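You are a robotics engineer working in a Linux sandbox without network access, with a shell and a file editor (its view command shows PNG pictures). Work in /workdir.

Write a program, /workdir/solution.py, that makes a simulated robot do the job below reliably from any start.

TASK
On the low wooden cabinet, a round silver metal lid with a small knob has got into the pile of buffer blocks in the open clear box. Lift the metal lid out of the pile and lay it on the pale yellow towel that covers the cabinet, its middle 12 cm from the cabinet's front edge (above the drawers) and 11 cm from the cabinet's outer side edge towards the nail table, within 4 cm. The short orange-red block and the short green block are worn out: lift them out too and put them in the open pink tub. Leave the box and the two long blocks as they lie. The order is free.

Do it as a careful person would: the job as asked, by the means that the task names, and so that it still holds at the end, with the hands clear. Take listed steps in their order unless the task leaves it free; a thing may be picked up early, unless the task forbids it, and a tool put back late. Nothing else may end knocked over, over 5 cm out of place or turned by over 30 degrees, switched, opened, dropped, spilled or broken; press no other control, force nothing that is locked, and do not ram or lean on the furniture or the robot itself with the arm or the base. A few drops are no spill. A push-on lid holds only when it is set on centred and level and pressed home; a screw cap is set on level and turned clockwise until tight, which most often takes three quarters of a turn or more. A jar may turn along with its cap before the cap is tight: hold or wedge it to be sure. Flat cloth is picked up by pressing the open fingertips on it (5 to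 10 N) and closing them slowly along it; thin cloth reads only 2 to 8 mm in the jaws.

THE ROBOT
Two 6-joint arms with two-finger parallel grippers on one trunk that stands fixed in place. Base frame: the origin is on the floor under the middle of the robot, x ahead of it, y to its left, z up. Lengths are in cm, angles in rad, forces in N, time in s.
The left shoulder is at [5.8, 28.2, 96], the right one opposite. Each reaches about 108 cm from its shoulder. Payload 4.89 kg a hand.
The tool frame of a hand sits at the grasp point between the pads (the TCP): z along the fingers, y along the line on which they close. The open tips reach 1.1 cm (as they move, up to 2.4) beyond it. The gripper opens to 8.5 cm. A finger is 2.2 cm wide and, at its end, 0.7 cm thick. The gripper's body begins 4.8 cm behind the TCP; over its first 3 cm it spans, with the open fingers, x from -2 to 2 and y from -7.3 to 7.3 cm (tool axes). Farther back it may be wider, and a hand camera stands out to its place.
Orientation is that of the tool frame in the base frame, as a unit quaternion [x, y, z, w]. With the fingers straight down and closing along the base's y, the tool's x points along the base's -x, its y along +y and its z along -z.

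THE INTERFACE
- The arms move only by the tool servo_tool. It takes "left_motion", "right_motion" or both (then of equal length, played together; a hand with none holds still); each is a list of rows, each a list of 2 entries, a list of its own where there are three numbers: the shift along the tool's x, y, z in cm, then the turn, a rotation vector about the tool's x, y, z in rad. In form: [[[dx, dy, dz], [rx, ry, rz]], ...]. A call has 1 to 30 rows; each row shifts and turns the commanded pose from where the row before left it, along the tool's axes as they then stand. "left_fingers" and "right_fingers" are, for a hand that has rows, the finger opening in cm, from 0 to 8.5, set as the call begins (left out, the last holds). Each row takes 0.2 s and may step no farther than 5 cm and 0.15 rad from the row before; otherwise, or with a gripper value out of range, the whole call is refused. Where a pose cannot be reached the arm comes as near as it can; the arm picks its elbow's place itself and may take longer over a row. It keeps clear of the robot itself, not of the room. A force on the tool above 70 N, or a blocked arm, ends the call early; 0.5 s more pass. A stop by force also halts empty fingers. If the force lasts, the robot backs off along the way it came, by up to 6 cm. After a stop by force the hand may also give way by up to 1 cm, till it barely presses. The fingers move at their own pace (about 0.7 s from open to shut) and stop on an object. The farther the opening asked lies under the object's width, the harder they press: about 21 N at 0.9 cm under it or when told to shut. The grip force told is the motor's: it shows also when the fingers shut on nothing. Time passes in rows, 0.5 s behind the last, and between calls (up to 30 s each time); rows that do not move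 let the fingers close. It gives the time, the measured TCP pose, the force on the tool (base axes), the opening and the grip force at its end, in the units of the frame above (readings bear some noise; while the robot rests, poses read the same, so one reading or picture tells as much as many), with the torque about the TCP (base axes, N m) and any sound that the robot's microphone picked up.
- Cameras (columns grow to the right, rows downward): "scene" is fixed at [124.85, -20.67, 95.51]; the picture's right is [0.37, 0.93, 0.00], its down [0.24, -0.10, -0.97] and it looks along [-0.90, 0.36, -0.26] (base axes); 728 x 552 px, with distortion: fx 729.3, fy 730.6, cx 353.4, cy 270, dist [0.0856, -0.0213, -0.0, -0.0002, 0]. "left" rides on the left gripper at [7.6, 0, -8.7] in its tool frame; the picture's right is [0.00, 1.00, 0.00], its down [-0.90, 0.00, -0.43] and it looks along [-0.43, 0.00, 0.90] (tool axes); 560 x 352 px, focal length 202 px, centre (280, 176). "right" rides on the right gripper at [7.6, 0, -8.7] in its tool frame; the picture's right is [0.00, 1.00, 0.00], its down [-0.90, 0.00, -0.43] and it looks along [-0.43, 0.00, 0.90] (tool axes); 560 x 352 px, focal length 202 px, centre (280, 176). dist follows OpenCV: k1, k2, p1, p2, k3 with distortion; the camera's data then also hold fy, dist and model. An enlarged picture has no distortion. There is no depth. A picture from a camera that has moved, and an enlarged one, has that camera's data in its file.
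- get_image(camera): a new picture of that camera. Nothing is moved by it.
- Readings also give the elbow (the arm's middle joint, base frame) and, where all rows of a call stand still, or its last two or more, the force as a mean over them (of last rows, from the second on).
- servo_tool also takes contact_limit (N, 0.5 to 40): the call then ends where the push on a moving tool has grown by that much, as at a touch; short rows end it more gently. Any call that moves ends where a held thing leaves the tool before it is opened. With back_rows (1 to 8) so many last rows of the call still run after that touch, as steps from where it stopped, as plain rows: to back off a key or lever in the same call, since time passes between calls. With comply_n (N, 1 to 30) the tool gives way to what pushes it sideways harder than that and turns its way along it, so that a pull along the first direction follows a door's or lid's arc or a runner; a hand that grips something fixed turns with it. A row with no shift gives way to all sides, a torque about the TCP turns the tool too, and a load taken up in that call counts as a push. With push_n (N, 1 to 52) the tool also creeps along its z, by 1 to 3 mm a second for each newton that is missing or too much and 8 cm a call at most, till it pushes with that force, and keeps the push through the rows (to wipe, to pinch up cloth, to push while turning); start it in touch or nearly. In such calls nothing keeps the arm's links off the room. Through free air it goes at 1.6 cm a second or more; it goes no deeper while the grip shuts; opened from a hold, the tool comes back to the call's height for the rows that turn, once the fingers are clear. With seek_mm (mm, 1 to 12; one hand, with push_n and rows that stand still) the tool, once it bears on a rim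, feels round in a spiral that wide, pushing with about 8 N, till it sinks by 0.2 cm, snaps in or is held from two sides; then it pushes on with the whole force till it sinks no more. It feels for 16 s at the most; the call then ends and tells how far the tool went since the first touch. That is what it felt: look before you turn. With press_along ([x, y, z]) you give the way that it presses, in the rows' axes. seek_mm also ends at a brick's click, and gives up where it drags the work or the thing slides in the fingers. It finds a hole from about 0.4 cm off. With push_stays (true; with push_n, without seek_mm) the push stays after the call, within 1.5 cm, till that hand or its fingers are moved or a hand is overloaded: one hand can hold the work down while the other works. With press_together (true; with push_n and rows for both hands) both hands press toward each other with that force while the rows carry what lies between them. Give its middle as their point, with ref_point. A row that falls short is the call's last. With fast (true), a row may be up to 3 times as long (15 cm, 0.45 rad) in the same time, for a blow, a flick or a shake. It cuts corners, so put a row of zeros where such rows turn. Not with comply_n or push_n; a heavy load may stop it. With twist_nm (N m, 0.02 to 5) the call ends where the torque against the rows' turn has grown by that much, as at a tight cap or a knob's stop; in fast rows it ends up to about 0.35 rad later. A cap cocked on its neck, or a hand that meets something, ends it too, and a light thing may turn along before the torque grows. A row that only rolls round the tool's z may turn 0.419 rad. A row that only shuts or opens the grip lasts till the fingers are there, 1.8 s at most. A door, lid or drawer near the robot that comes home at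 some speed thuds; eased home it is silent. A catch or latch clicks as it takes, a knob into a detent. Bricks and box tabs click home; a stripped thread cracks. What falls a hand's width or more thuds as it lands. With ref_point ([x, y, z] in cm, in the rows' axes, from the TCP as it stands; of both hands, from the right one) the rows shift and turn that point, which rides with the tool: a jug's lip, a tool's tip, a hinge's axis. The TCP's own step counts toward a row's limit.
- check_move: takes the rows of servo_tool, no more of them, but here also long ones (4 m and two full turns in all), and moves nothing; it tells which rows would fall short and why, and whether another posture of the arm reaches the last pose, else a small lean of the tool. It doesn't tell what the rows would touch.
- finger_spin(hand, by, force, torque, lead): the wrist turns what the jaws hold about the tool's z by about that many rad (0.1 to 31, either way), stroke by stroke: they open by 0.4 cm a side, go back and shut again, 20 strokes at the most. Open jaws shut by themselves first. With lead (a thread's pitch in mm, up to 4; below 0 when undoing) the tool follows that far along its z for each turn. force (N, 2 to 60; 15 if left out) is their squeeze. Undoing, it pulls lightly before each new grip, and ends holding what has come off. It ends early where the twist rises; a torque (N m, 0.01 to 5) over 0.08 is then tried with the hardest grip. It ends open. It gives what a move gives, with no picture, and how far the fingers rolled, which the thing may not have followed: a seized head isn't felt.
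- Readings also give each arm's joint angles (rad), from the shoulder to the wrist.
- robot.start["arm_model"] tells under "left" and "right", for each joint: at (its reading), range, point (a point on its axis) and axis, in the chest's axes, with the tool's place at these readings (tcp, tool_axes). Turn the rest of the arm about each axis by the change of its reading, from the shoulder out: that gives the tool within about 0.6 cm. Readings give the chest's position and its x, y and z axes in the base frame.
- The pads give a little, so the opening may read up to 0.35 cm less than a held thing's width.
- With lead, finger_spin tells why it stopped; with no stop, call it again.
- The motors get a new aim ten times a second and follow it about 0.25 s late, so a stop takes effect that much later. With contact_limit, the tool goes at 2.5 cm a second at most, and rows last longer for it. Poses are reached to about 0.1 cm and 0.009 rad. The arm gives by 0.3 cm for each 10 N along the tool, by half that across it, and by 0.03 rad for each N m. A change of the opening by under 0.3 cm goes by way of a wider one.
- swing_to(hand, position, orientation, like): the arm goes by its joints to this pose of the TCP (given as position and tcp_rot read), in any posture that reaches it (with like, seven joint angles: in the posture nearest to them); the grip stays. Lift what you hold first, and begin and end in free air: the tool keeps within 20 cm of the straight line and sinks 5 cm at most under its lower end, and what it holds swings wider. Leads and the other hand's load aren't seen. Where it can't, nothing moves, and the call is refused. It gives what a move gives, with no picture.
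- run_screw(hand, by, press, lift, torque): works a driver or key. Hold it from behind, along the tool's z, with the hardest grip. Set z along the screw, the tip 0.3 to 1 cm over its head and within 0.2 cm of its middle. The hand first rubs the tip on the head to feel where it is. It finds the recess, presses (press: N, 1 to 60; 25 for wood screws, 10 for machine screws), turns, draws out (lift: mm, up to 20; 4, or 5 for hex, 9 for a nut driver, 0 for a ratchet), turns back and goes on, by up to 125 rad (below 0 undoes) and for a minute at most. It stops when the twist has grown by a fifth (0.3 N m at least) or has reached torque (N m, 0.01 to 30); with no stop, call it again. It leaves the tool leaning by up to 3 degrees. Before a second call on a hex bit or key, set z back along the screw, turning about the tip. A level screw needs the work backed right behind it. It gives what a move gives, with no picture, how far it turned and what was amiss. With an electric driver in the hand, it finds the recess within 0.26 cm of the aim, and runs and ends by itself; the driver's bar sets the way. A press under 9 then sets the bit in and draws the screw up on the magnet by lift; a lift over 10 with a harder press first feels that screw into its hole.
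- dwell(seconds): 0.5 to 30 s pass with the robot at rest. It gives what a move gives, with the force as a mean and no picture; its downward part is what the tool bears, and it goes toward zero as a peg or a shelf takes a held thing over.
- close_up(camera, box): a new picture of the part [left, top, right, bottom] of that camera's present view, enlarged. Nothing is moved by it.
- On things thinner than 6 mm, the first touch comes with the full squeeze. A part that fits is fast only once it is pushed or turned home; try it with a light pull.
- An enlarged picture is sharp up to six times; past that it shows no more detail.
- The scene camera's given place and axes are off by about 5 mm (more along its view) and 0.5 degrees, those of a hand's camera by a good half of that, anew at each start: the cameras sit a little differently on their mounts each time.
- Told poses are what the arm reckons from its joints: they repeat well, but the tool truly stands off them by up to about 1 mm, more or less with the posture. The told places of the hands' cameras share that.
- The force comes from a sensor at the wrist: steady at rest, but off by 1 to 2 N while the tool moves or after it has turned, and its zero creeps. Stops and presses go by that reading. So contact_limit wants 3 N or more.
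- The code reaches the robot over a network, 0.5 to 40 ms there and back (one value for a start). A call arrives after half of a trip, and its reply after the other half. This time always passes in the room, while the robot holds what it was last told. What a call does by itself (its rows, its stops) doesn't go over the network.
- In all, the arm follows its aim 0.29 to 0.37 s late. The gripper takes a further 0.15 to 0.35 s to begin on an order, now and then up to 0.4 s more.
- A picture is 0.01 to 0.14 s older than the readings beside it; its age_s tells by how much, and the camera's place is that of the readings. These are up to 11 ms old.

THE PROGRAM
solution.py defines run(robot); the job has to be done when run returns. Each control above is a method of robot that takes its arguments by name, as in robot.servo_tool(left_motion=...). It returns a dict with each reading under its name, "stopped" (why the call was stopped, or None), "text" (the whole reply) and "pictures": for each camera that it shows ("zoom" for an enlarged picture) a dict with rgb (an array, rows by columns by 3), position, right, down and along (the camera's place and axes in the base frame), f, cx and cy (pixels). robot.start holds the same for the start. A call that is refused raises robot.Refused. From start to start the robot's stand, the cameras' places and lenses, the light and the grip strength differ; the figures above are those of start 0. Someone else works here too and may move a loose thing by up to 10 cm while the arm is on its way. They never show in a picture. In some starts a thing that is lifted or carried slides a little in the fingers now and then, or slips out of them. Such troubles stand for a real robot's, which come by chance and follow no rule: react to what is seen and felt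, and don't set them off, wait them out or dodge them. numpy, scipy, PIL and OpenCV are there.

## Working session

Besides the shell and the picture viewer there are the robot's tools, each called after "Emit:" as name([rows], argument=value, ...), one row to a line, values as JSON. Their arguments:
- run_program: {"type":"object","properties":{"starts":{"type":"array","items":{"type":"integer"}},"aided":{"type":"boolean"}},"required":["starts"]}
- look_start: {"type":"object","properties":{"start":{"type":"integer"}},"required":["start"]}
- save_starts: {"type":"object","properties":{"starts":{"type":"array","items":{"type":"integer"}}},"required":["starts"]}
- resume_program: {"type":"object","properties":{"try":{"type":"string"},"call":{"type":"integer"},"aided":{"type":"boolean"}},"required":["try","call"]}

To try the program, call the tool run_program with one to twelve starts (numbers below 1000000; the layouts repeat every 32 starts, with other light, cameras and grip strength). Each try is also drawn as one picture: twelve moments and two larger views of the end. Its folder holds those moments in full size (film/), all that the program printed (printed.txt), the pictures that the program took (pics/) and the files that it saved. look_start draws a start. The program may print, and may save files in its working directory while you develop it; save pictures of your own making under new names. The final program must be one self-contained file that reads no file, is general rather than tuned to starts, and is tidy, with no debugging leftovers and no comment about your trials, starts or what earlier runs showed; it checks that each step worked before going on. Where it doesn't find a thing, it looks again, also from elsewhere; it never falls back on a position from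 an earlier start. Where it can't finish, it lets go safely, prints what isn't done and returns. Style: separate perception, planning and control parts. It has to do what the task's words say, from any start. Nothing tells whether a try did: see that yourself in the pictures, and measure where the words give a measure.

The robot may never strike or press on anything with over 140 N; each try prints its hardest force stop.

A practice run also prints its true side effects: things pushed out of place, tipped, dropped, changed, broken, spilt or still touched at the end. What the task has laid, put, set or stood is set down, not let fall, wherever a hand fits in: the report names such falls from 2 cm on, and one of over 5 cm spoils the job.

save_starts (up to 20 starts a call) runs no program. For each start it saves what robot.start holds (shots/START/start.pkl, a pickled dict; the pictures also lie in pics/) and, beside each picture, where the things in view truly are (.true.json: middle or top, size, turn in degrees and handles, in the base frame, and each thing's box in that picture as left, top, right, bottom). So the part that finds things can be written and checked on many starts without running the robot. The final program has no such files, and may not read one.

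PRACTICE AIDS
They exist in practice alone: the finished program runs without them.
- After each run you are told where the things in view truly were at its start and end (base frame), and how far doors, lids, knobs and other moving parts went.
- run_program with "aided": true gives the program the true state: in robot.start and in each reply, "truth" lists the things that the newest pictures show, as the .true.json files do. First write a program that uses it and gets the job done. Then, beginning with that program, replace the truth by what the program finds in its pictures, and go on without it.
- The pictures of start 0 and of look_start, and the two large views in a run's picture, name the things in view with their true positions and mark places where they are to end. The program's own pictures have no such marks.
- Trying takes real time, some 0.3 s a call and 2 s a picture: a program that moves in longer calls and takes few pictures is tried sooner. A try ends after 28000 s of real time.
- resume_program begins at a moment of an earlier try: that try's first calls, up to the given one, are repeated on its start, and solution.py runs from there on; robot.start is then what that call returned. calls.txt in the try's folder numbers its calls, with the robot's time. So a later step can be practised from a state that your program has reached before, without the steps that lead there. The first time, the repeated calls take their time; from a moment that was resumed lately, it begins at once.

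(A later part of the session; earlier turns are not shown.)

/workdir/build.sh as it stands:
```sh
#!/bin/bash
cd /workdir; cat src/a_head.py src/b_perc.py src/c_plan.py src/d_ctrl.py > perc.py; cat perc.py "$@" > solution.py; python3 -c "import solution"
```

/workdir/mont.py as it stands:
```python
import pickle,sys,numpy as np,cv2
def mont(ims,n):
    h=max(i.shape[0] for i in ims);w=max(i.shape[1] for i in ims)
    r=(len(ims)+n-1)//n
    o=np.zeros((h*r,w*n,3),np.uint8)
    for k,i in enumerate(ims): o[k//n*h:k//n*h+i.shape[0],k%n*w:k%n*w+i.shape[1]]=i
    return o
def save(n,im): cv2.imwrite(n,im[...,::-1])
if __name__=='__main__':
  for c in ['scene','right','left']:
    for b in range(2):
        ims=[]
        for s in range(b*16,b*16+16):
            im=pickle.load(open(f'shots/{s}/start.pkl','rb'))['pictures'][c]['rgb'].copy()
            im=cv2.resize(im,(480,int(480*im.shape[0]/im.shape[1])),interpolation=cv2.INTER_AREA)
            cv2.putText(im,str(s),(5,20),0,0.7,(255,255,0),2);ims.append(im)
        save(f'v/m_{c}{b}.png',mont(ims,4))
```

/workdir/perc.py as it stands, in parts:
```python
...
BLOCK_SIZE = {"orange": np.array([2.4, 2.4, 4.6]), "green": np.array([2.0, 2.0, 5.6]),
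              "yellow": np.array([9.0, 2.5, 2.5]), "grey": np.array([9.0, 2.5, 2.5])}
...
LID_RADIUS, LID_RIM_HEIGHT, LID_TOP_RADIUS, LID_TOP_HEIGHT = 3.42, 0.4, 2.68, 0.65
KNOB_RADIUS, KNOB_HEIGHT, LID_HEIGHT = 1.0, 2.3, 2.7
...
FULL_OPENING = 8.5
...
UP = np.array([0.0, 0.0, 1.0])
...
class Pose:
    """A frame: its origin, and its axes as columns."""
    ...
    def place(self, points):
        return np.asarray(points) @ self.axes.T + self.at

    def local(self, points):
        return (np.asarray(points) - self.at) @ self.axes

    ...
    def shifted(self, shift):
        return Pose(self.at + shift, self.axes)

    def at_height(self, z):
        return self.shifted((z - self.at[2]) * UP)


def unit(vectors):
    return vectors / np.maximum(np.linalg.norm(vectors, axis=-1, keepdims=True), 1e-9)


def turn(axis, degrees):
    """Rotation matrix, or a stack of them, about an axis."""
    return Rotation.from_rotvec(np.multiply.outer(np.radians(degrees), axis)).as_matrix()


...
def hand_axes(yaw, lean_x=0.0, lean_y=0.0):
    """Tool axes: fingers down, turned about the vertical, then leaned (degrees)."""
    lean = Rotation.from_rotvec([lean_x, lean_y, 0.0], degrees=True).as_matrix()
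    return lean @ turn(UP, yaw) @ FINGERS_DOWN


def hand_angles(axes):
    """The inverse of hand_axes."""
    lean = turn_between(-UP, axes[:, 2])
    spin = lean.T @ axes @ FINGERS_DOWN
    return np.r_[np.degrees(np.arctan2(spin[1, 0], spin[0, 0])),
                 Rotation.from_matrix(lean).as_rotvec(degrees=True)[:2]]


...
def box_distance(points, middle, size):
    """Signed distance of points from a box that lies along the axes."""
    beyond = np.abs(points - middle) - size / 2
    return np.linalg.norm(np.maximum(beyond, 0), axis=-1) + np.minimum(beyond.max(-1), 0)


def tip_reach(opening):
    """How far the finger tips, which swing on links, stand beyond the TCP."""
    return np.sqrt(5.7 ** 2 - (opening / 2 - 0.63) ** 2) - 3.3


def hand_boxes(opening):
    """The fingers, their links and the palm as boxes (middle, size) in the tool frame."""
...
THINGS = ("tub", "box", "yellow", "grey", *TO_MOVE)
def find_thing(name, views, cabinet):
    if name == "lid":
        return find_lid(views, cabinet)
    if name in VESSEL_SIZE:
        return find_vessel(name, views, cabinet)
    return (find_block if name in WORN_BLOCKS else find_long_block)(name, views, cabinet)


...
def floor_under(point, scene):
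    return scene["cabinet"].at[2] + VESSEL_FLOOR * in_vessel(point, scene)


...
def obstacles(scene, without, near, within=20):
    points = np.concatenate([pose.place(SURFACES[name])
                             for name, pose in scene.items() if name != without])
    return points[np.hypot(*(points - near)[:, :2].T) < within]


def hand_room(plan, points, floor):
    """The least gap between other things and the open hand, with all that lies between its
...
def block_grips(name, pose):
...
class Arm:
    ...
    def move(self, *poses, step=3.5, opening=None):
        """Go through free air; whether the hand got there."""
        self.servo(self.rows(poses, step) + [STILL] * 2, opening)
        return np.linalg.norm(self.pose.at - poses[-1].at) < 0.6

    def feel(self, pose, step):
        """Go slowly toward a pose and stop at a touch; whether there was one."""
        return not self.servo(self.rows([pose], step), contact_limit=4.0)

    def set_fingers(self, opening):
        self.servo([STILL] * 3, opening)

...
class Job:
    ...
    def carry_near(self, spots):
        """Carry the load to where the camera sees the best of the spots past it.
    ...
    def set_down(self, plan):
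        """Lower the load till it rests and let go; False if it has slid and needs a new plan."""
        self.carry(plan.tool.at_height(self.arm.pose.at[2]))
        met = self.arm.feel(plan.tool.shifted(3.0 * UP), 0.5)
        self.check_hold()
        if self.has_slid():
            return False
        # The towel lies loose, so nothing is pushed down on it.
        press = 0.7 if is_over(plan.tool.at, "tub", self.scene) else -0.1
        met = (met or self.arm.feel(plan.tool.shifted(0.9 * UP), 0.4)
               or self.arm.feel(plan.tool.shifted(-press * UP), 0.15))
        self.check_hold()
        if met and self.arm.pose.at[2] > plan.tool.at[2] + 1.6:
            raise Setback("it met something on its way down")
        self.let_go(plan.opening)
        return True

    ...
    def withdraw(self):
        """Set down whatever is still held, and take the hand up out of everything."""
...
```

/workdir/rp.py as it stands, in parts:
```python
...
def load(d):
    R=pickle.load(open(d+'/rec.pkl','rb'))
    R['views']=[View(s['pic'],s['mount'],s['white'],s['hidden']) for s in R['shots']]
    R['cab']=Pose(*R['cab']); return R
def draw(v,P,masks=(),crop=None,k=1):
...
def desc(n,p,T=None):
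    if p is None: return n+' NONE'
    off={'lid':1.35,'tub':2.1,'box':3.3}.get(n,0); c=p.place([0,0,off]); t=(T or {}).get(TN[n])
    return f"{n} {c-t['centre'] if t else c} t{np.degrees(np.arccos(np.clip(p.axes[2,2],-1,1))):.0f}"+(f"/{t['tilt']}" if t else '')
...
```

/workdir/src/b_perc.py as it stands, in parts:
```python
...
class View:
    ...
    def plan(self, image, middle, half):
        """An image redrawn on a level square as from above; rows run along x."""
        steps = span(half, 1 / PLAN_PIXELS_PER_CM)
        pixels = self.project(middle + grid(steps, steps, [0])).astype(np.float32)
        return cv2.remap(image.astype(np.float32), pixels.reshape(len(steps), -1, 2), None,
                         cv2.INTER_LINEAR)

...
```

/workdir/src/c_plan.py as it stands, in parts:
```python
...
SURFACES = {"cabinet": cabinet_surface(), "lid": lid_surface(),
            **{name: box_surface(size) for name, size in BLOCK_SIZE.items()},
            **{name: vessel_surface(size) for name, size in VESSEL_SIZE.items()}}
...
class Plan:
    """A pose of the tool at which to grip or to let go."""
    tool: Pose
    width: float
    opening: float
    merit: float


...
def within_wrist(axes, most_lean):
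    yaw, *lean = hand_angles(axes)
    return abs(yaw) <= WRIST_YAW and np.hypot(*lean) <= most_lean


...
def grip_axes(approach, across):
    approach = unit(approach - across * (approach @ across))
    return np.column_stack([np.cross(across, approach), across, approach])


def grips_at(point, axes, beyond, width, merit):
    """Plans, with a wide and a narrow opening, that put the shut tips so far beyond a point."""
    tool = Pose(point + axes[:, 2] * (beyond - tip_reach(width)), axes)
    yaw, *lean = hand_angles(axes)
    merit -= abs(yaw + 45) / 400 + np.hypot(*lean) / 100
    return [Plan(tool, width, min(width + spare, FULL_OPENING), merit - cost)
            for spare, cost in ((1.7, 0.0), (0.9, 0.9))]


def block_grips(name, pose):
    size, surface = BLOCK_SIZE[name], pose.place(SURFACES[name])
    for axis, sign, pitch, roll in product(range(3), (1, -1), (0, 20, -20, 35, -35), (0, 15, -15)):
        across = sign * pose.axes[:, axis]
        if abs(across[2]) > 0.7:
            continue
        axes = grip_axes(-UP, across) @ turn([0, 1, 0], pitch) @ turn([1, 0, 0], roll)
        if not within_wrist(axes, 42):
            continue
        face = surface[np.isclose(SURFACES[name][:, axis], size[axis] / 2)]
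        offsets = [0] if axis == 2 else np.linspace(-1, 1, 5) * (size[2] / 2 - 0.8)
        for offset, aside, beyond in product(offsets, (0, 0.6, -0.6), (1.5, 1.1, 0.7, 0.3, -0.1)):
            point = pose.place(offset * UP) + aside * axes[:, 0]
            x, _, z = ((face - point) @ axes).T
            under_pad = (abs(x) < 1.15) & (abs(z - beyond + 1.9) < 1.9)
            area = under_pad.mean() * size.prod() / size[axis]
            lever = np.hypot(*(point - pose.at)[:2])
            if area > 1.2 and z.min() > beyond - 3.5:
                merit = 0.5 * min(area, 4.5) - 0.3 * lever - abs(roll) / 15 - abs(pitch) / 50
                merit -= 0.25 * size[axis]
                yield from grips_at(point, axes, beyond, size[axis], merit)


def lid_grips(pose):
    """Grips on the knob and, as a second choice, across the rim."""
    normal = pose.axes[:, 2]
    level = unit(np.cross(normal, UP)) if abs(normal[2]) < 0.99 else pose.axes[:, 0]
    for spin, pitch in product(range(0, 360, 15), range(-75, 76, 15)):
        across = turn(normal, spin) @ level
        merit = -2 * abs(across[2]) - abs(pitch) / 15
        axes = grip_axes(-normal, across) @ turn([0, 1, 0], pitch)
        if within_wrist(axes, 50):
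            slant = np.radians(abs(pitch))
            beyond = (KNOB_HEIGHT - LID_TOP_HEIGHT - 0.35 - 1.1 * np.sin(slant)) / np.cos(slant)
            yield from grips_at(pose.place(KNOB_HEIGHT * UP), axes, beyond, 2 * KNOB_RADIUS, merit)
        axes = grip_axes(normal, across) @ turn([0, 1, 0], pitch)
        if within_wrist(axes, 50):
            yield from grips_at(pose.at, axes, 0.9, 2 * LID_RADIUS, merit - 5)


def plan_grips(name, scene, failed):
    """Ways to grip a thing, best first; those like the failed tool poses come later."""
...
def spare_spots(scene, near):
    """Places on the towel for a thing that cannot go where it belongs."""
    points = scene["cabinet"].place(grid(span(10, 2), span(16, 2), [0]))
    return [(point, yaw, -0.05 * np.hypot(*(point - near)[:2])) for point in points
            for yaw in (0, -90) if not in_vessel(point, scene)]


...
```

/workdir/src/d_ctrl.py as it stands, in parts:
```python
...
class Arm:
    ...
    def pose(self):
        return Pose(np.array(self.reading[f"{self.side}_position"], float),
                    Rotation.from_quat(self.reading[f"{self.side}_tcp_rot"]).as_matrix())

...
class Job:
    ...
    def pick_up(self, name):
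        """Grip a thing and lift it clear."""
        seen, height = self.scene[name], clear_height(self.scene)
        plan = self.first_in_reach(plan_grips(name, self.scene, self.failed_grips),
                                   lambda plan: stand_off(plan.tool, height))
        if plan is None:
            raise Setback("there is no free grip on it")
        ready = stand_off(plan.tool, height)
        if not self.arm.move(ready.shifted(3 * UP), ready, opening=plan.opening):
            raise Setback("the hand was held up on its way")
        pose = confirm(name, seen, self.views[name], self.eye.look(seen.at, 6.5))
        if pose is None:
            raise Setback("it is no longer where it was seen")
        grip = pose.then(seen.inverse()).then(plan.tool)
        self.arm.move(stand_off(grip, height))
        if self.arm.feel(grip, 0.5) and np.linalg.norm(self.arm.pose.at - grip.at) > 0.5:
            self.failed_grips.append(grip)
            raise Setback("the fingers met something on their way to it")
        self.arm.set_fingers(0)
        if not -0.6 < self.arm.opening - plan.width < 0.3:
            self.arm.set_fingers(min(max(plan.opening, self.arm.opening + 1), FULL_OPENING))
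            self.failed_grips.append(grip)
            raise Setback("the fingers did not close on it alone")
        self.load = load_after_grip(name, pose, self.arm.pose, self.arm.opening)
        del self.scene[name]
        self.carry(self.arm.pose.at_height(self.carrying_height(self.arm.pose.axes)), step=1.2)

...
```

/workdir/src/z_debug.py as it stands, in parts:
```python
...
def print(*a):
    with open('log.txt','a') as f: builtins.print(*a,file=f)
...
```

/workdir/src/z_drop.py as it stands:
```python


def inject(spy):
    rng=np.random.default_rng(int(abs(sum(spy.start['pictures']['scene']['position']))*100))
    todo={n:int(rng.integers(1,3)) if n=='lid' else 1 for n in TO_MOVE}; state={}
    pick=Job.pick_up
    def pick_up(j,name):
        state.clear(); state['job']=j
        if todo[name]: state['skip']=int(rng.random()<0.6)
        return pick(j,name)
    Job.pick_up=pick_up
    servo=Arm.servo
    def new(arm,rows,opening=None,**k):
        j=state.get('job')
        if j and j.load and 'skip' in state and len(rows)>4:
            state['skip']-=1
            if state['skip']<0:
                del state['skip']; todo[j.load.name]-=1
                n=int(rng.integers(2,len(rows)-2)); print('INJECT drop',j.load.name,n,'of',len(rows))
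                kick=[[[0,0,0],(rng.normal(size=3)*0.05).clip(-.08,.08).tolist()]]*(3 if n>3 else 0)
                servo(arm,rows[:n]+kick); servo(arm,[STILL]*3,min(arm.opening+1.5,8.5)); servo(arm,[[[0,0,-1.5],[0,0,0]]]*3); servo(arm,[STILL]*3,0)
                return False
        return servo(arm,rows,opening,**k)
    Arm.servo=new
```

View /workdir/v/a.png

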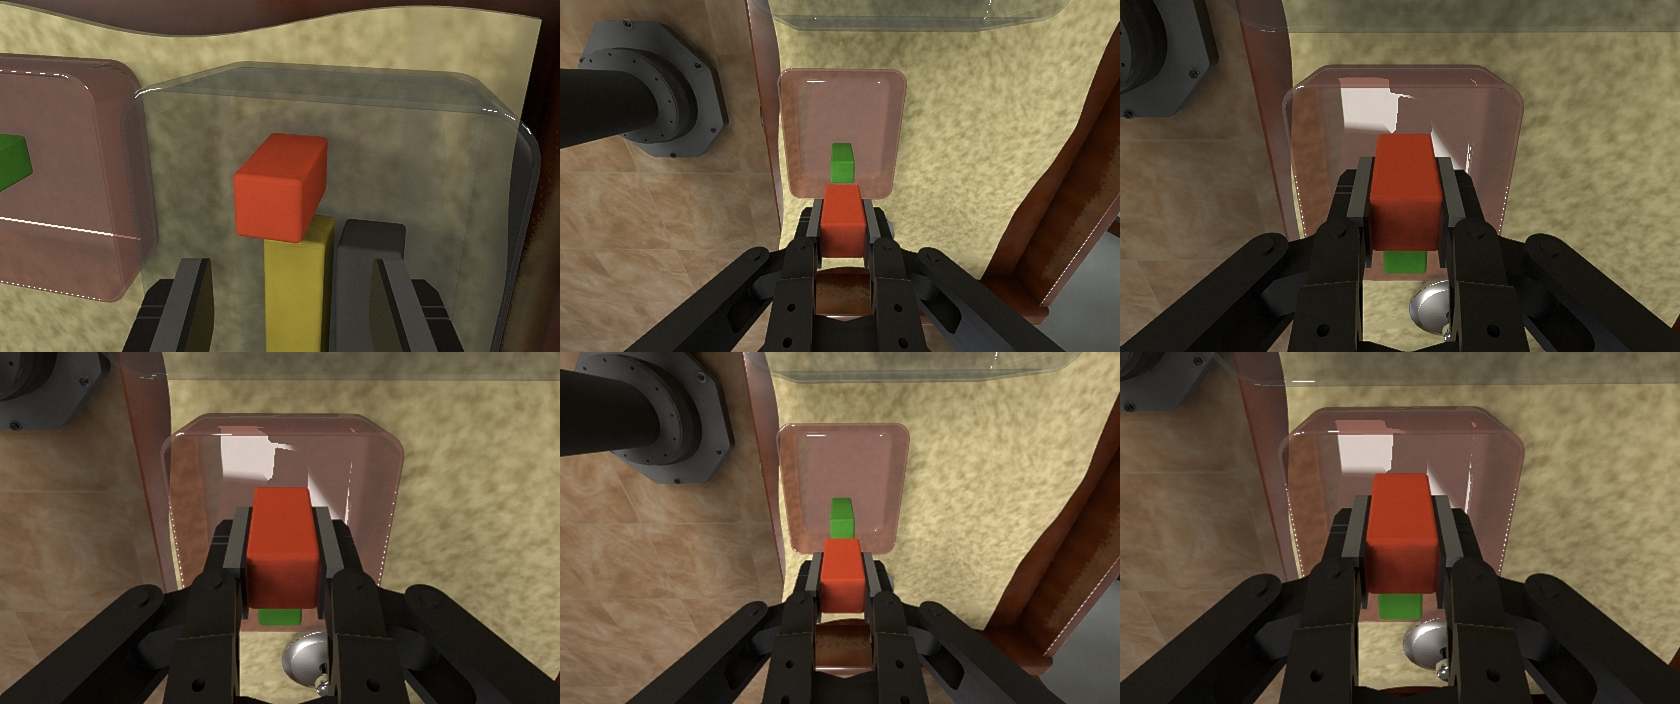

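```bash
cd /workdir && sed -i 's/plan.tool.shifted(-press \* UP), 0.15))/plan.tool.shifted(-press * UP), 0.1))/' src/d_ctrl.py && ./build.sh src/z_debug.py && cat > t14.py <<'E'
from rp import *
import perc
ims=[]
for s,call,n in ((0,117,'orange'),(2,231,'green')):
    R=load(f'runs/012_start{s}')
    idx=[i for i in R['surveys'] if abs(R['shots'][i[-1]]['call']-call)<=1][0]
    vs=[R['views'][i] for i in idx]; T=R['shots'][idx[-1]]['truth']
    sc={'cabinet':R['cab'],**{k:p for k in THINGS if (p:=find_thing(k,vs,R['cab']))}}
    pickle.dump({k:(p.at,p.axes) for k,p in sc.items()},open(f'sc_{s}.pkl','wb'))
    print([desc(k,p,T) for k,p in sc.items() if k!='cabinet'],sc['box'].local(sc[n].at))
    ims+=[draw(v,{k:sc[k] for k in (n,'box')},crop=(sc[n].at,200),k=3) for v in vs]
    if s==0: ims.append(draw(R['views'][idx[-1]+1],{k:sc[k] for k in (n,'box')})[:,80:480])
    else: ims.append(ims[-1]*0)
    pts=obstacles(sc,n,sc[n].at); fl=floor_under(sc[n].at,sc)
    L=sorted([(hand_room(p,pts,fl),p) for p in block_grips(n,sc[n])],key=lambda a:-(min(a[0],.6)*6+a[1].merit))
    for r,p in L[:5]: print(round(r,2),round(p.merit,2),p.tool.at,hand_angles(p.tool.axes).round(),p.width,p.opening)
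save('v/a.png',mont(ims,4))
E
python3 t14.py; awk '/#117 /{f=1} /#125 /{f=0} f' runs/012_start0/log.txt | cut -c1-150
```

```text
['tub [ 0.07 -0.13  0.04] t0/0', 'box [0.08 0.02 0.04] t0/0', 'yellow [ 0.07 -0.04 -0.01] t0/0', 'grey [-0.08 -0.04 -0.01] t0/0', 'lid [ 0.05 -0.12  0.12] t178/180', 'green [ 0.08 -0.07 -0.1 ] t90/90', 'orange [ 0.07 -0.09  0.08] t0/0'] [-6.57 -3.82  2.74]
-0.26 -0.5 [59.1   7.29 64.41] [-83.  -2.  15.] 2.4 3.3
-0.24 -0.74 [59.1   7.29 65.16] [-83.  -2.  15.] 2.4 3.3
-0.26 -0.75 [59.1   7.29 64.41] [97. -2. 15.] 2.4 3.3
-0.43 0.16 [59.1   7.29 65.16] [-83.  -2.  15.] 2.4 4.1
-0.24 -1.0 [59.1   7.29 65.16] [97. -2. 15.] 2.4 3.3
['tub [0.11 0.06 0.1 ] t0/0', 'box [ 0.15 -0.03  0.1 ] t0/0', 'yellow [0.11 0.02 0.05] t0/0', 'grey [0.04 0.04 0.05] t0/0', 'lid [ 0.21 -0.02 -0.08] t0/0', 'green [ 0.1  -0.02  0.29] t40/39', 'orange [0.06 0.01 0.05] t90/90'] [-6.64  3.33  3.69]
-0.54 -0.36 [58.07 19.2  65.84] [-79.   2. -12.] 2.0 2.9
-0.54 -0.45 [57.99 19.18 66.23] [-79.   2. -12.] 2.0 2.9
-0.56 -0.37 [58.53 19.71 65.84] [ -4. -12.   1.] 2.0 2.9
-0.56 -0.47 [58.54 19.79 66.23] [ -4. -12.   1.] 2.0 2.9
-0.54 -0.64 [58.07 19.2  65.84] [101.   2. -12.] 2.0 2.9
  #117 t=211.5 [73.13, 2.17, 84.94] [-90.   0.   0.] [0.3, 0.4, 0.0] 8.52 
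SURVEY goal [ 64.93 -17.04  60.04] missing [] tub [61.27 -3.13 62.14] t0 err [ 0.07 -0.13  0.04] t0 | lid [70.75  1.48 61.42] t178 err [ 0.05 -0.12  0
PLAN 1 (array([59.1 ,  7.29, 65.16]), array([-83.,  -2.,  15.]), 2.4, 3.3, -0.74)
  #120 t=234.2 [60.76, 7.52, 71.16] [-83.  -2.  15.] [0.8, -1.3, 0.7] 3.28 
CONFIRM orange [58.48  7.21 62.78] t0 err [ 0.08 -0.09  0.08] t0
  #122 t=235.5 [60.72, 7.43, 71.17] [-83.  -2.  15.] [0.8, -1.2, 0.4] 3.28 
  #123 t=238.4 [59.51, 7.35, 66.69] [-83.  -1.  15.] [1.0, 0.4, 2.5] 3.28 feel stopped in row 12 (right hand): the force on the tool changed by as muc
the orange-red block: the fingers met something on their way to it
  #124 t=240.8 [60.46, 7.39, 77.96] [-83.  -1.  15.] [0.4, 0.5, -0.1] 3.28 
```

View /workdir/v/a.png

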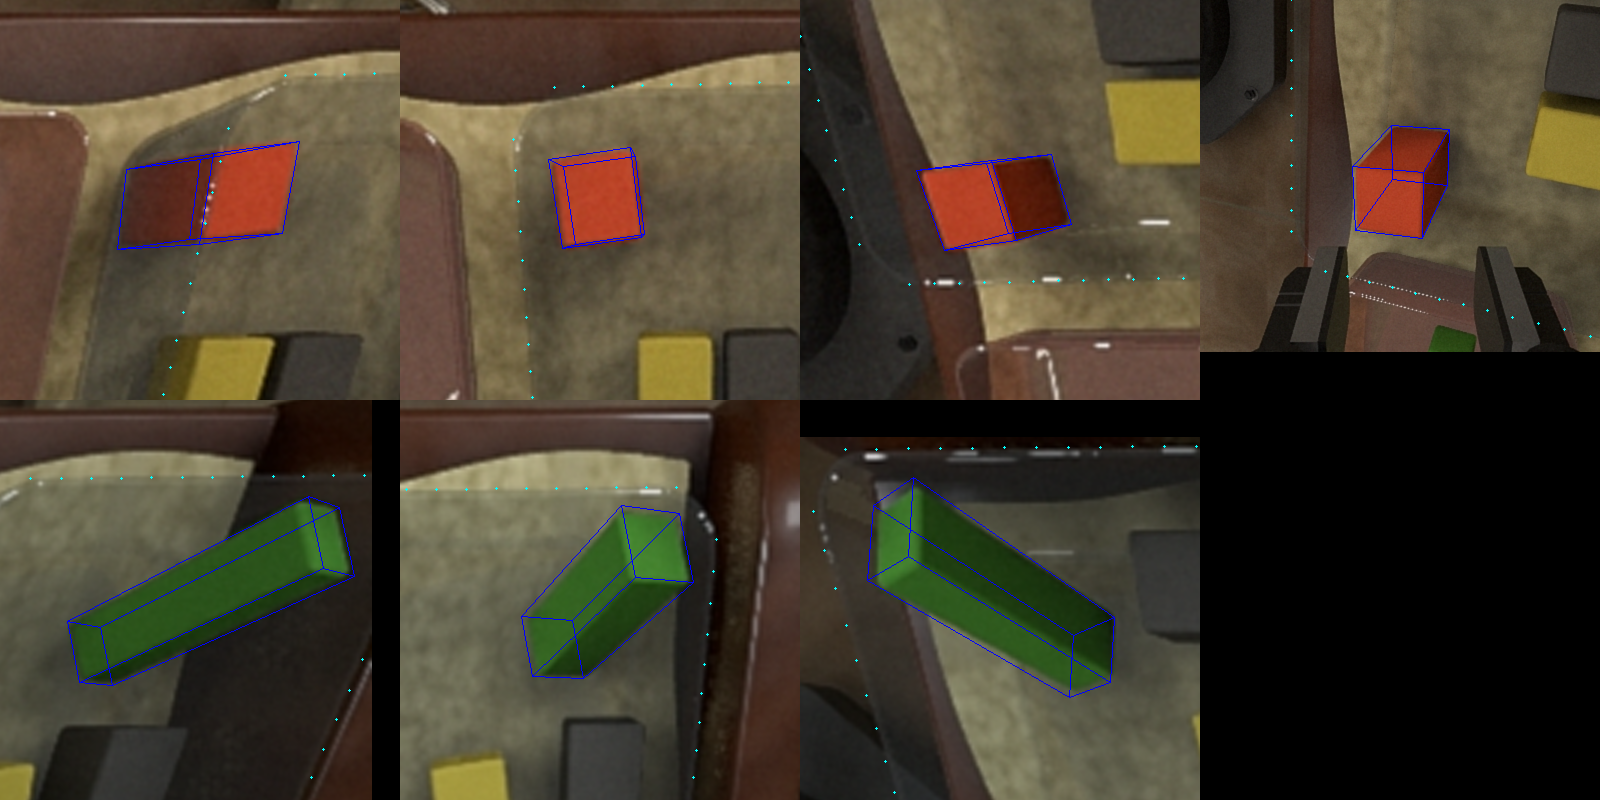

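```bash
cd /workdir && python3 - <<'E'
def sub(p,old,new):
    s=open(p).read(); assert s.count(old)==1,(p,old,s.count(old)); open(p,'w').write(s.replace(old,new))
p='src/c_plan.py'; s=open(p).read()
a=s.index('def grips_at('); b=s.index('def lid_grips(')
s=s[:a]+'''def grips_at(point, axes, beyond, width, merit):
    """Plans, with a wide and a narrow opening, that put the shut tips so far beyond a point."""
    tool = Pose(point + axes[:, 2] * (beyond - tip_reach(width)), axes)
    return [Plan(tool, width, min(width + spare, FULL_OPENING), merit - cost)
            for spare, cost in ((1.7, 0.0), (0.9, 0.9))]


def awkwardness(axes):
    yaw, *lean = hand_angles(axes)
    return abs(yaw + 45) / 400 + np.hypot(*lean) / 100


def pinch_lines(pose):
    """Lines along which a block can be pinched, each with the axis whose faces the pads meet."""
    slopes = abs(pose.axes[2])
    lines = [(axis, pose.axes[:, axis]) for axis in range(3) if slopes[axis] < 0.7]
    if slopes[:2].min() > 0.15:
        lines.append((slopes[:2].argmin(), unit(np.cross(pose.axes[:, 2], UP))))
    return [(axis, sign * line) for axis, line in lines for sign in (1, -1)]


def block_grips(name, pose):
    size, surface = BLOCK_SIZE[name], pose.place(SURFACES[name])
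    for (axis, across), pitch, roll in product(pinch_lines(pose), (0, 20, -20, 35, -35),
                                               (0, 15, -15)):
        axes = grip_axes(-UP, across) @ turn([0, 1, 0], pitch) @ turn([1, 0, 0], roll)
        if not within_wrist(axes, 42):
            continue
        cost = awkwardness(axes) + abs(roll) / 15 + abs(pitch) / 50
        on_face = np.isclose(SURFACES[name][:, axis], size[axis] / 2)
        offsets = [0] if axis == 2 else np.linspace(-1, 1, 5) * (size[2] / 2 - 0.8)
        for offset, aside, beyond in product(offsets, (0, 0.6, -0.6), (1.5, 1.1, 0.7, 0.3, -0.1)):
            point = pose.place(offset * UP) + aside * axes[:, 0]
            x, y, z = ((surface - point) @ axes).T
            passed = (abs(x) < 1.15) & (z < beyond)
            area = passed[on_face].mean() * size.prod() / size[axis]
            if area > 1.2 and z[on_face].min() > beyond - 3.5:
                low, high = y[passed].min(), y[passed].max()
                lever = np.hypot(*(point - pose.at)[:2])
                merit = 0.5 * min(area, 4.5) - 0.3 * lever - 0.25 * (high - low) - cost
                middle = point + axes[:, 1] * (low + high) / 2
                yield from grips_at(middle, axes, beyond, high - low, merit)


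'''+s[b:]
open(p,'w').write(s)
sub(p,'''            yield from grips_at(pose.place(KNOB_HEIGHT * UP), axes, beyond, 2 * KNOB_RADIUS, merit)''',
'''            yield from grips_at(pose.place(KNOB_HEIGHT * UP), axes, beyond, 2 * KNOB_RADIUS,
                                merit - awkwardness(axes))''')
sub(p,'''2 * LID_RADIUS, merit - 5)''','''2 * LID_RADIUS, merit - awkwardness(axes) - 5)''')
sub(p,'''    """A pose of the tool at which to grip or to let go."""''','''    """A pose of the tool at which to grip or to let go; width is the thing's, as it lies
    between the fingers."""''')
sub('src/d_ctrl.py','''        if not -0.6 < self.arm.opening - plan.width < 0.3:
''','''        least = plan.width if name == "lid" else BLOCK_SIZE[name].min()
        if not least - 0.6 < self.arm.opening < plan.width + 0.3:
''')
E
./build.sh src/z_debug.py src/z_drop.py; cat > t15.py <<'E'
from rp import *
import itertools
for s,n in ((0,'orange'),(2,'green')):
    sc={k:Pose(*v) for k,v in pickle.load(open(f'sc_{s}.pkl','rb')).items()}
    pts=obstacles(sc,n,sc[n].at); fl=floor_under(sc[n].at,sc); t0=time.process_time()
    for p in itertools.islice(plan_grips(n,sc,[]),3): print(n,round(hand_room(p,pts,fl),2),round(p.merit,2),p.tool.at,hand_angles(p.tool.axes).round(),round(p.width,2),round(p.opening,2))
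    print(time.process_time()-t0)
for s in (61,64,68,70):
    R=load(f'runs/013_start{s}')
    for si,n in ((1,'green'),(2,'orange')):
        vs=[R['views'][i] for i in R['surveys'][si]]
        sc={'cabinet':R['cab'],**{k:p for k in THINGS if k!='lid' and (p:=find_thing(k,vs,R['cab']))}}
        pts=obstacles(sc,n,sc[n].at); fl=floor_under(sc[n].at,sc); t0=time.process_time()
        p=next(plan_grips(n,sc,[])); print(s,n,round(hand_room(p,pts,fl),2),round(p.merit,2),p.tool.at,hand_angles(p.tool.axes).round(),round(p.width,2),round(p.opening,2),round(time.process_time()-t0,1))
E
python3 t15.py
```

```text
11.860940141
green 0.12 -0.66 [59.56 18.36 65.89] [-41.  13.  15.] 2.83 3.73
green 0.07 -0.34 [59.61 18.31 65.32] [-41.  13.  15.] 2.83 3.73
green 0.13 -0.88 [60.04 17.94 65.03] [-41.  23.  26.] 2.83 3.73
9.098350712999999
61 green 0.64 1.65 [60.16  8.29 65.98] [-86.   0.   0.] 2.0 3.7 0.1
61 orange 0.51 0.63 [60.16  4.25 65.88] [-90.   0.   0.] 2.4 4.1 1.7
64 green 0.69 1.65 [60.21 13.18 66.09] [-86.   0.   0.] 2.0 3.7 0.3
64 orange 0.64 0.62 [60.21  9.1  66.05] [-91.   0.   0.] 2.4 4.1 0.6
68 green 0.77 1.65 [65.24 18.27 66.09] [-87.   0.   0.] 2.0 3.7 0.1
68 orange 0.53 0.63 [65.25 14.2  65.95] [-90.   0.   0.] 2.4 4.1 1.3
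70 green 0.67 1.64 [60.12  8.14 65.99] [-87.   0.   0.] 2.0 3.7 0.1
70 orange 0.55 0.62 [60.12  4.09 65.91] [-91.   0.   0.] 2.4 4.1 0.9
```

```bash
cd /workdir && cat > t16.py <<'E'
from rp import *
import perc
n='orange'
sc={k:Pose(*v) for k,v in pickle.load(open(f'sc_0.pkl','rb')).items()}
pts=obstacles(sc,n,sc[n].at); fl=floor_under(sc[n].at,sc)
L=sorted([(hand_room(p,pts,fl),p) for p in block_grips(n,sc[n]) if p.opening-p.width<1],key=lambda a:-a[0])
for r,p in L[:6]:
    loc=p.tool.local(pts)
    print(round(r,2),round(hand_room(replace(p,opening=p.width+.5),pts,fl),2),round(p.merit,2),p.tool.at,hand_angles(p.tool.axes).round(),round(p.width,2),np.array([box_distance(loc,m-3*UP,s+6*UP).min() for m,s in hand_boxes(p.opening)]))
E
python3 t16.py
```

```text
-0.26 -0.15 -2.54 [59.03  7.02 66.74] [-81.  18.  18.] 2.63 [-0.13  0.64 -0.26  0.93  1.32 -0.04  1.9   0.13  3.28  4.73]
-0.26 -0.15 -2.82 [59.03  7.02 66.74] [99. 18. 18.] 2.63 [ 0.64 -0.13  0.93 -0.26 -0.04  1.32  0.13  1.9   3.28  4.73]
-0.3 -0.1 -1.78 [59.02  7.28 66.68] [-83.  -2.  15.] 2.56 [-0.14  0.71 -0.3   1.13  1.84  0.59  2.42  0.88  4.01  5.54]
-0.3 -0.1 -2.04 [59.02  7.28 66.68] [97. -2. 15.] 2.56 [ 0.71 -0.14  1.13 -0.3   0.59  1.84  0.88  2.42  4.01  5.54]
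-0.32 -0.27 -1.48 [58.97  7.27 66.27] [-83.  -2.  15.] 2.68 [-0.16  0.7  -0.32  1.1   1.46  0.35  2.04  0.59  3.59  5.13]
-0.32 -0.27 -1.74 [58.97  7.27 66.27] [97. -2. 15.] 2.68 [ 0.7  -0.16  1.1  -0.32  0.35  1.46  0.59  2.04  3.59  5.13]
```

```bash
cd /workdir && python3 - <<'E'
def sub(p,old,new):
    s=open(p).read(); assert s.count(old)==1,(p,old,s.count(old)); open(p,'w').write(s.replace(old,new))
p='src/c_plan.py'
sub(p,'((1.7, 0.0), (0.9, 0.9))','((1.7, 0.0), (0.9, 0.9), (0.5, 2.2))')
sub(p,'Plans, with a wide and a narrow opening, that','Plans, from a wide opening to a tight one, that')
E
cat > src/z_move.py <<'E'


def inject(spy):
    """Practice only: the arm itself plays the co-worker, and the job keeps its stale scene."""
    rng=np.random.default_rng(int(abs(sum(spy.start['pictures']['scene']['position']))*100))
    todo={'lid':str(rng.choice(['self','box'])),'green':str(rng.choice(['self','tub'])),'orange':'tub'}
    pick=Job.pick_up
    def drag(j,v,local,shift):
        p=Pose(j.scene[v].place(local),hand_axes(0 if v=='tub' else -90)); z=j.scene['cabinet'].at[2]
        j.arm.move(p.at_height(z+20),p.shifted(4*UP),opening=1.6); j.arm.feel(p,0.5); j.arm.set_fingers(0)
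        q=p.shifted(shift); j.arm.move(q,step=0.4); j.arm.set_fingers(1.6); j.arm.move(q.at_height(z+20),step=1.5)
    def pick_up(j,name):
        what=todo.pop(name,None); scene=dict(j.scene)
        if what=='self':
            pick(j,name); goal=scene[name].at+np.r_[rng.uniform(5,12),rng.uniform(-12,0),0]
            j.set_down(j.carry_near(spare_spots(j.scene,goal))); j.withdraw()
        if what=='tub':
            a=np.radians(rng.uniform(-90,-10)); drag(j,'tub',[0,5.5,5.6],rng.uniform(1.5,7)*np.array([np.cos(a),np.sin(a),0]))
        if what=='box': drag(j,'box',[-9,0,8.0],np.array([rng.uniform(1.5,6),-0.8,0]))
        if what: print('INJECT moved',what); j.scene=scene
        return pick(j,name)
    Job.pick_up=pick_up
E
./build.sh src/z_debug.py src/z_move.py
```

```text
(no output)
```

Emit:
run_program(starts=[0,1,2,4,7], aided=true)

```text
start 0: the program ran to its end; ended at 256 s after 142 calls; force stops 0; side effects: none; picture: runs/014_start0/film.png
truly, at the start (base frame, cm): plug middle [70.2, 13.5, 66.0], turned 1.0 degrees; cream cabinet towel middle [69.2, -3.4, 59.8], its own corners [[52.7, -25.2, 59.8], [82.7, -25.5, 60.1], [84.3, 16.7, 59.8], [54.4, 17.3, 59.8]], 100% lying open; green buffer block middle [60.2, 13.3, 63.3], turned 0.0 degrees; pink tub middle [61.2, -3.1, 62.1], turned 0.0 degrees; orange buffer block middle [60.2, 9.2, 62.7], turned 0.0 degrees; first chair outer armrest middle [63.5, 43.8, 68.0], turned to -0.0 degrees (shut 0.0, open 100.0); grey buffer block middle [67.0, 12.7, 61.7], turned 1.0 degrees; clear tool box middle [65.0, 11.0, 63.3], turned 0.0 degrees; yellow buffer block middle [67.0, 9.6, 61.7], turned 0.0 degrees
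truly, at the end (base frame, cm): plug middle [64.8, -17.0, 61.4], turned 62.0 degrees; cream cabinet towel middle [69.2, -3.4, 59.8], its own corners [[52.7, -25.2, 59.8], [82.7, -25.5, 60.1], [84.3, 16.7, 59.8], [54.4, 17.3, 59.8]], 100% lying open; green buffer block middle [61.3, -5.2, 63.2], turned 1.0 degrees; pink tub middle [61.2, -3.1, 62.1], turned 1.0 degrees; orange buffer block middle [61.3, -1.0, 62.7], turned 0.0 degrees; yellow buffer block middle [70.4, 8.8, 61.7], turned 0.0 degrees; clear tool box middle [68.4, 10.2, 63.3], turned 0.0 degrees; grey buffer block middle [70.4, 11.8, 61.7], turned 1.0 degrees; first cabinet top drawer middle [66.1, -3.7, 49.8], slid to 0.0 (shut 0.0, open 26.0); first chair outer armrest middle [63.5, 43.8, 68.0], turned to -0.0 degrees (shut 0.0, open 100.0)
truly, parts that move: first chair outer armrest turns from 0 (shut) to 100 (open) degrees: -0 at the start, -0 to -0 on the way, -0 at the end; first cabinet top drawer slides from 0 (shut) to 260 (open) mm: 0 at the start, 0 to 0 on the way, 0 at the end; first cabinet second drawer slides from 0 (shut) to 260 (open) mm: 0 at the start, 0 to 0 on the way, 0 at the end; first cabinet third drawer slides from 0 (shut) to 260 (open) mm: 0 at the start, 0 to 0 on the way, 0 at the end

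start 1: the program ran to its end; ended at 256 s after 141 calls; force stops 0; side effects: none; picture: runs/014_start1/film.png
truly, at the start (base frame, cm): plug middle [65.2, 13.5, 66.0], turned 1.0 degrees; cream cabinet towel middle [64.2, -3.4, 59.8], its own corners [[47.7, -25.2, 59.8], [77.7, -25.5, 60.1], [79.3, 16.7, 59.8], [49.4, 17.3, 59.8]], 100% lying open; green buffer block middle [55.2, 13.3, 63.3], turned 0.0 degrees; pink tub middle [56.2, -3.1, 62.1], turned 0.0 degrees; orange buffer block middle [55.2, 9.2, 62.7], turned 0.0 degrees; first chair outer armrest middle [58.5, 43.8, 68.0], turned to -0.0 degrees (shut 0.0, open 100.0); grey buffer block middle [62.0, 12.7, 61.7], turned 1.0 degrees; clear tool box middle [60.0, 11.0, 63.3], turned 0.0 degrees; yellow buffer block middle [62.0, 9.6, 61.7], turned 0.0 degrees
truly, at the end (base frame, cm): plug middle [59.8, -17.1, 61.4], turned 99.0 degrees; cream cabinet towel middle [64.2, -3.4, 59.8], its own corners [[47.7, -25.2, 59.8], [77.7, -25.5, 60.1], [79.3, 16.7, 59.8], [49.4, 17.3, 59.8]], 100% lying open; green buffer block middle [56.2, -5.3, 63.2], turned 2.0 degrees; pink tub middle [56.2, -3.3, 62.1], turned 1.0 degrees; orange buffer block middle [56.2, -1.0, 62.7], turned 0.0 degrees; yellow buffer block middle [64.5, 8.8, 61.7], turned 0.0 degrees; clear tool box middle [62.5, 10.2, 63.3], turned 0.0 degrees; grey buffer block middle [64.4, 11.8, 61.7], turned 1.0 degrees; first chair outer armrest middle [58.5, 43.8, 68.0], turned to -0.0 degrees (shut 0.0, open 100.0)
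truly, parts that move: first chair outer armrest turns from 0 (shut) to 100 (open) degrees: -0 at the start, -0 to -0 on the way, -0 at the end; first cabinet top drawer slides from 0 (shut) to 260 (open) mm: 0 at the start, 0 to 0 on the way, 0 at the end; first cabinet second drawer slides from 0 (shut) to 260 (open) mm: 0 at the start, 0 to 0 on the way, 0 at the end; first cabinet third drawer slides from 0 (shut) to 260 (open) mm: 0 at the start, 0 to 0 on the way, 0 at the end

start 2: the program ran to its end; ended at 262 s after 144 calls; force stops 0; side effects: none; picture: runs/014_start2/film.png
truly, at the start (base frame, cm): plug middle [70.2, 18.5, 66.0], turned 1.0 degrees; cream cabinet towel middle [69.2, 1.6, 59.8], its own corners [[52.7, -20.2, 59.8], [82.7, -20.5, 60.1], [84.3, 21.7, 59.8], [54.4, 22.3, 59.8]], 100% lying open; green buffer block middle [60.2, 18.3, 63.3], turned 0.0 degrees; pink tub middle [61.2, 1.9, 62.1], turned 0.0 degrees; orange buffer block middle [60.2, 14.2, 62.7], turned 0.0 degrees; first chair outer armrest middle [63.5, 48.8, 68.0], turned to -0.0 degrees (shut 0.0, open 100.0); grey buffer block middle [67.0, 17.7, 61.7], turned 1.0 degrees; clear tool box middle [65.0, 16.0, 63.3], turned 0.0 degrees; yellow buffer block middle [67.0, 14.6, 61.7], turned 0.0 degrees
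truly, at the end (base frame, cm): plug middle [64.9, -11.9, 61.4], turned 64.0 degrees; cream cabinet towel middle [69.2, 1.6, 59.8], its own corners [[52.7, -20.2, 59.8], [82.7, -20.5, 60.1], [84.3, 21.7, 59.8], [54.4, 22.3, 59.8]], 100% lying open; green buffer block middle [61.4, 0.3, 63.2], turned 91.0 degrees; pink tub middle [61.3, 2.5, 62.1], turned 1.0 degrees; orange buffer block middle [61.4, 4.6, 62.7], turned 0.0 degrees; yellow buffer block middle [69.1, 14.1, 61.7], turned 0.0 degrees; clear tool box middle [67.0, 15.5, 63.3], turned 1.0 degrees; grey buffer block middle [69.0, 17.1, 61.7], turned 2.0 degrees; first cabinet top drawer middle [66.1, 1.3, 49.8], slid to 0.0 (shut 0.0, open 26.0); first chair outer armrest middle [63.5, 48.8, 68.0], turned to -0.0 degrees (shut 0.0, open 100.0)
truly, parts that move: first chair outer armrest turns from 0 (shut) to 100 (open) degrees: -0 at the start, -0 to -0 on the way, -0 at the end; first cabinet top drawer slides from 0 (shut) to 260 (open) mm: 0 at the start, 0 to 0 on the way, 0 at the end; first cabinet second drawer slides from 0 (shut) to 260 (open) mm: 0 at the start, 0 to 0 on the way, 0 at the end; first cabinet third drawer slides from 0 (shut) to 260 (open) mm: 0 at the start, 0 to 0 on the way, 0 at the end

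start 4: the program ran to its end; ended at 241 s after 135 calls; force stops 0; side effects: pink tub was pushed out of place; picture: runs/014_start4/film.png
truly, at the start (base frame, cm): plug middle [75.2, 18.5, 66.0], turned 1.0 degrees; cream cabinet towel middle [74.2, 1.6, 59.8], its own corners [[57.7, -20.2, 59.8], [87.7, -20.5, 60.1], [89.3, 21.7, 59.8], [59.4, 22.3, 59.8]], 100% lying open; green buffer block middle [65.2, 18.3, 63.3], turned 0.0 degrees; pink tub middle [66.2, 1.9, 62.1], turned 0.0 degrees; orange buffer block middle [65.2, 14.2, 62.7], turned 0.0 degrees; first chair outer armrest middle [68.5, 48.8, 68.0], turned to -0.0 degrees (shut 0.0, open 100.0); grey buffer block middle [72.0, 17.7, 61.7], turned 1.0 degrees; clear tool box middle [70.0, 16.0, 63.3], turned 0.0 degrees; yellow buffer block middle [72.0, 14.6, 61.7], turned 0.0 degrees
truly, at the end (base frame, cm): plug middle [70.6, -12.7, 61.4], turned 55.0 degrees; cream cabinet towel middle [74.2, 1.6, 59.8], its own corners [[57.7, -20.2, 59.8], [87.7, -20.5, 60.1], [89.3, 21.7, 59.8], [59.4, 22.3, 59.8]], 100% lying open; green buffer block middle [70.2, -6.0, 63.2], turned 0.0 degrees; pink tub middle [70.3, -3.8, 62.1], turned 0.0 degrees; orange buffer block middle [70.1, -1.7, 62.7], turned 0.0 degrees; yellow buffer block middle [71.9, 14.4, 61.7], turned 0.0 degrees; clear tool box middle [69.9, 15.8, 63.3], turned 1.0 degrees; grey buffer block middle [71.9, 17.5, 61.7], turned 2.0 degrees; first cabinet top drawer middle [71.1, 1.3, 49.8], slid to 0.0 (shut 0.0, open 26.0); first chair outer armrest middle [68.5, 48.8, 68.0], turned to -0.0 degrees (shut 0.0, open 100.0)
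truly, parts that move: first chair outer armrest turns from 0 (shut) to 100 (open) degrees: -0 at the start, -0 to -0 on the way, -0 at the end; first cabinet top drawer slides from 0 (shut) to 260 (open) mm: 0 at the start, 0 to 0 on the way, 0 at the end; first cabinet second drawer slides from 0 (shut) to 260 (open) mm: 0 at the start, 0 to 0 on the way, 0 at the end; first cabinet third drawer slides from 0 (shut) to 260 (open) mm: 0 at the start, 0 to 0 on the way, 0 at the end

start 7: the program ran to its end; ended at 259 s after 137 calls; force stops 0; side effects: pink tub was pushed out of place; picture: runs/014_start7/film.png
truly, at the start (base frame, cm): plug middle [65.2, 8.5, 66.0], turned 1.0 degrees; cream cabinet towel middle [64.2, -8.4, 59.8], its own corners [[47.7, -30.2, 59.8], [77.7, -30.5, 60.1], [79.3, 11.7, 59.8], [49.4, 12.3, 59.8]], 100% lying open; green buffer block middle [55.2, 8.3, 63.3], turned 0.0 degrees; pink tub middle [56.2, -8.1, 62.1], turned 0.0 degrees; orange buffer block middle [55.2, 4.2, 62.7], turned 0.0 degrees; first chair outer armrest middle [58.5, 38.8, 68.0], turned to -0.0 degrees (shut 0.0, open 100.0); grey buffer block middle [62.0, 7.7, 61.7], turned 1.0 degrees; clear tool box middle [60.0, 6.0, 63.3], turned 0.0 degrees; yellow buffer block middle [62.0, 4.6, 61.7], turned 0.0 degrees; first cabinet top drawer middle [61.1, -8.7, 49.8], slid to 0.0 (shut 0.0, open 26.0)
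truly, at the end (base frame, cm): plug middle [59.8, -21.9, 61.4], turned 109.0 degrees; cream cabinet towel middle [64.0, -8.2, 59.8], its own corners [[47.8, -30.2, 59.8], [77.9, -29.9, 60.0], [79.1, 11.9, 59.8], [49.4, 12.3, 59.8]], 100% lying open; green buffer block middle [60.0, -14.4, 63.2], turned 0.0 degrees; pink tub middle [60.1, -12.3, 62.1], turned -1.0 degrees; orange buffer block middle [60.1, -10.2, 62.7], turned -1.0 degrees; yellow buffer block middle [62.1, 4.6, 61.7], turned 0.0 degrees; clear tool box middle [60.0, 6.0, 63.3], turned 0.0 degrees; grey buffer block middle [62.0, 7.6, 61.7], turned 2.0 degrees; first chair outer armrest middle [58.5, 38.8, 68.0], turned to -0.0 degrees (shut 0.0, open 100.0)
truly, parts that move: first chair outer armrest turns from 0 (shut) to 100 (open) degrees: -0 at the start, -0 to -0 on the way, -0 at the end; first cabinet top drawer slides from 0 (shut) to 260 (open) mm: 0 at the start, 0 to 0 on the way, 0 at the end; first cabinet second drawer slides from 0 (shut) to 260 (open) mm: 0 at the start, 0 to 0 on the way, 0 at the end; first cabinet third drawer slides from 0 (shut) to 260 (open) mm: 0 at the start, 0 to 0 on the way, 0 at the end
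```

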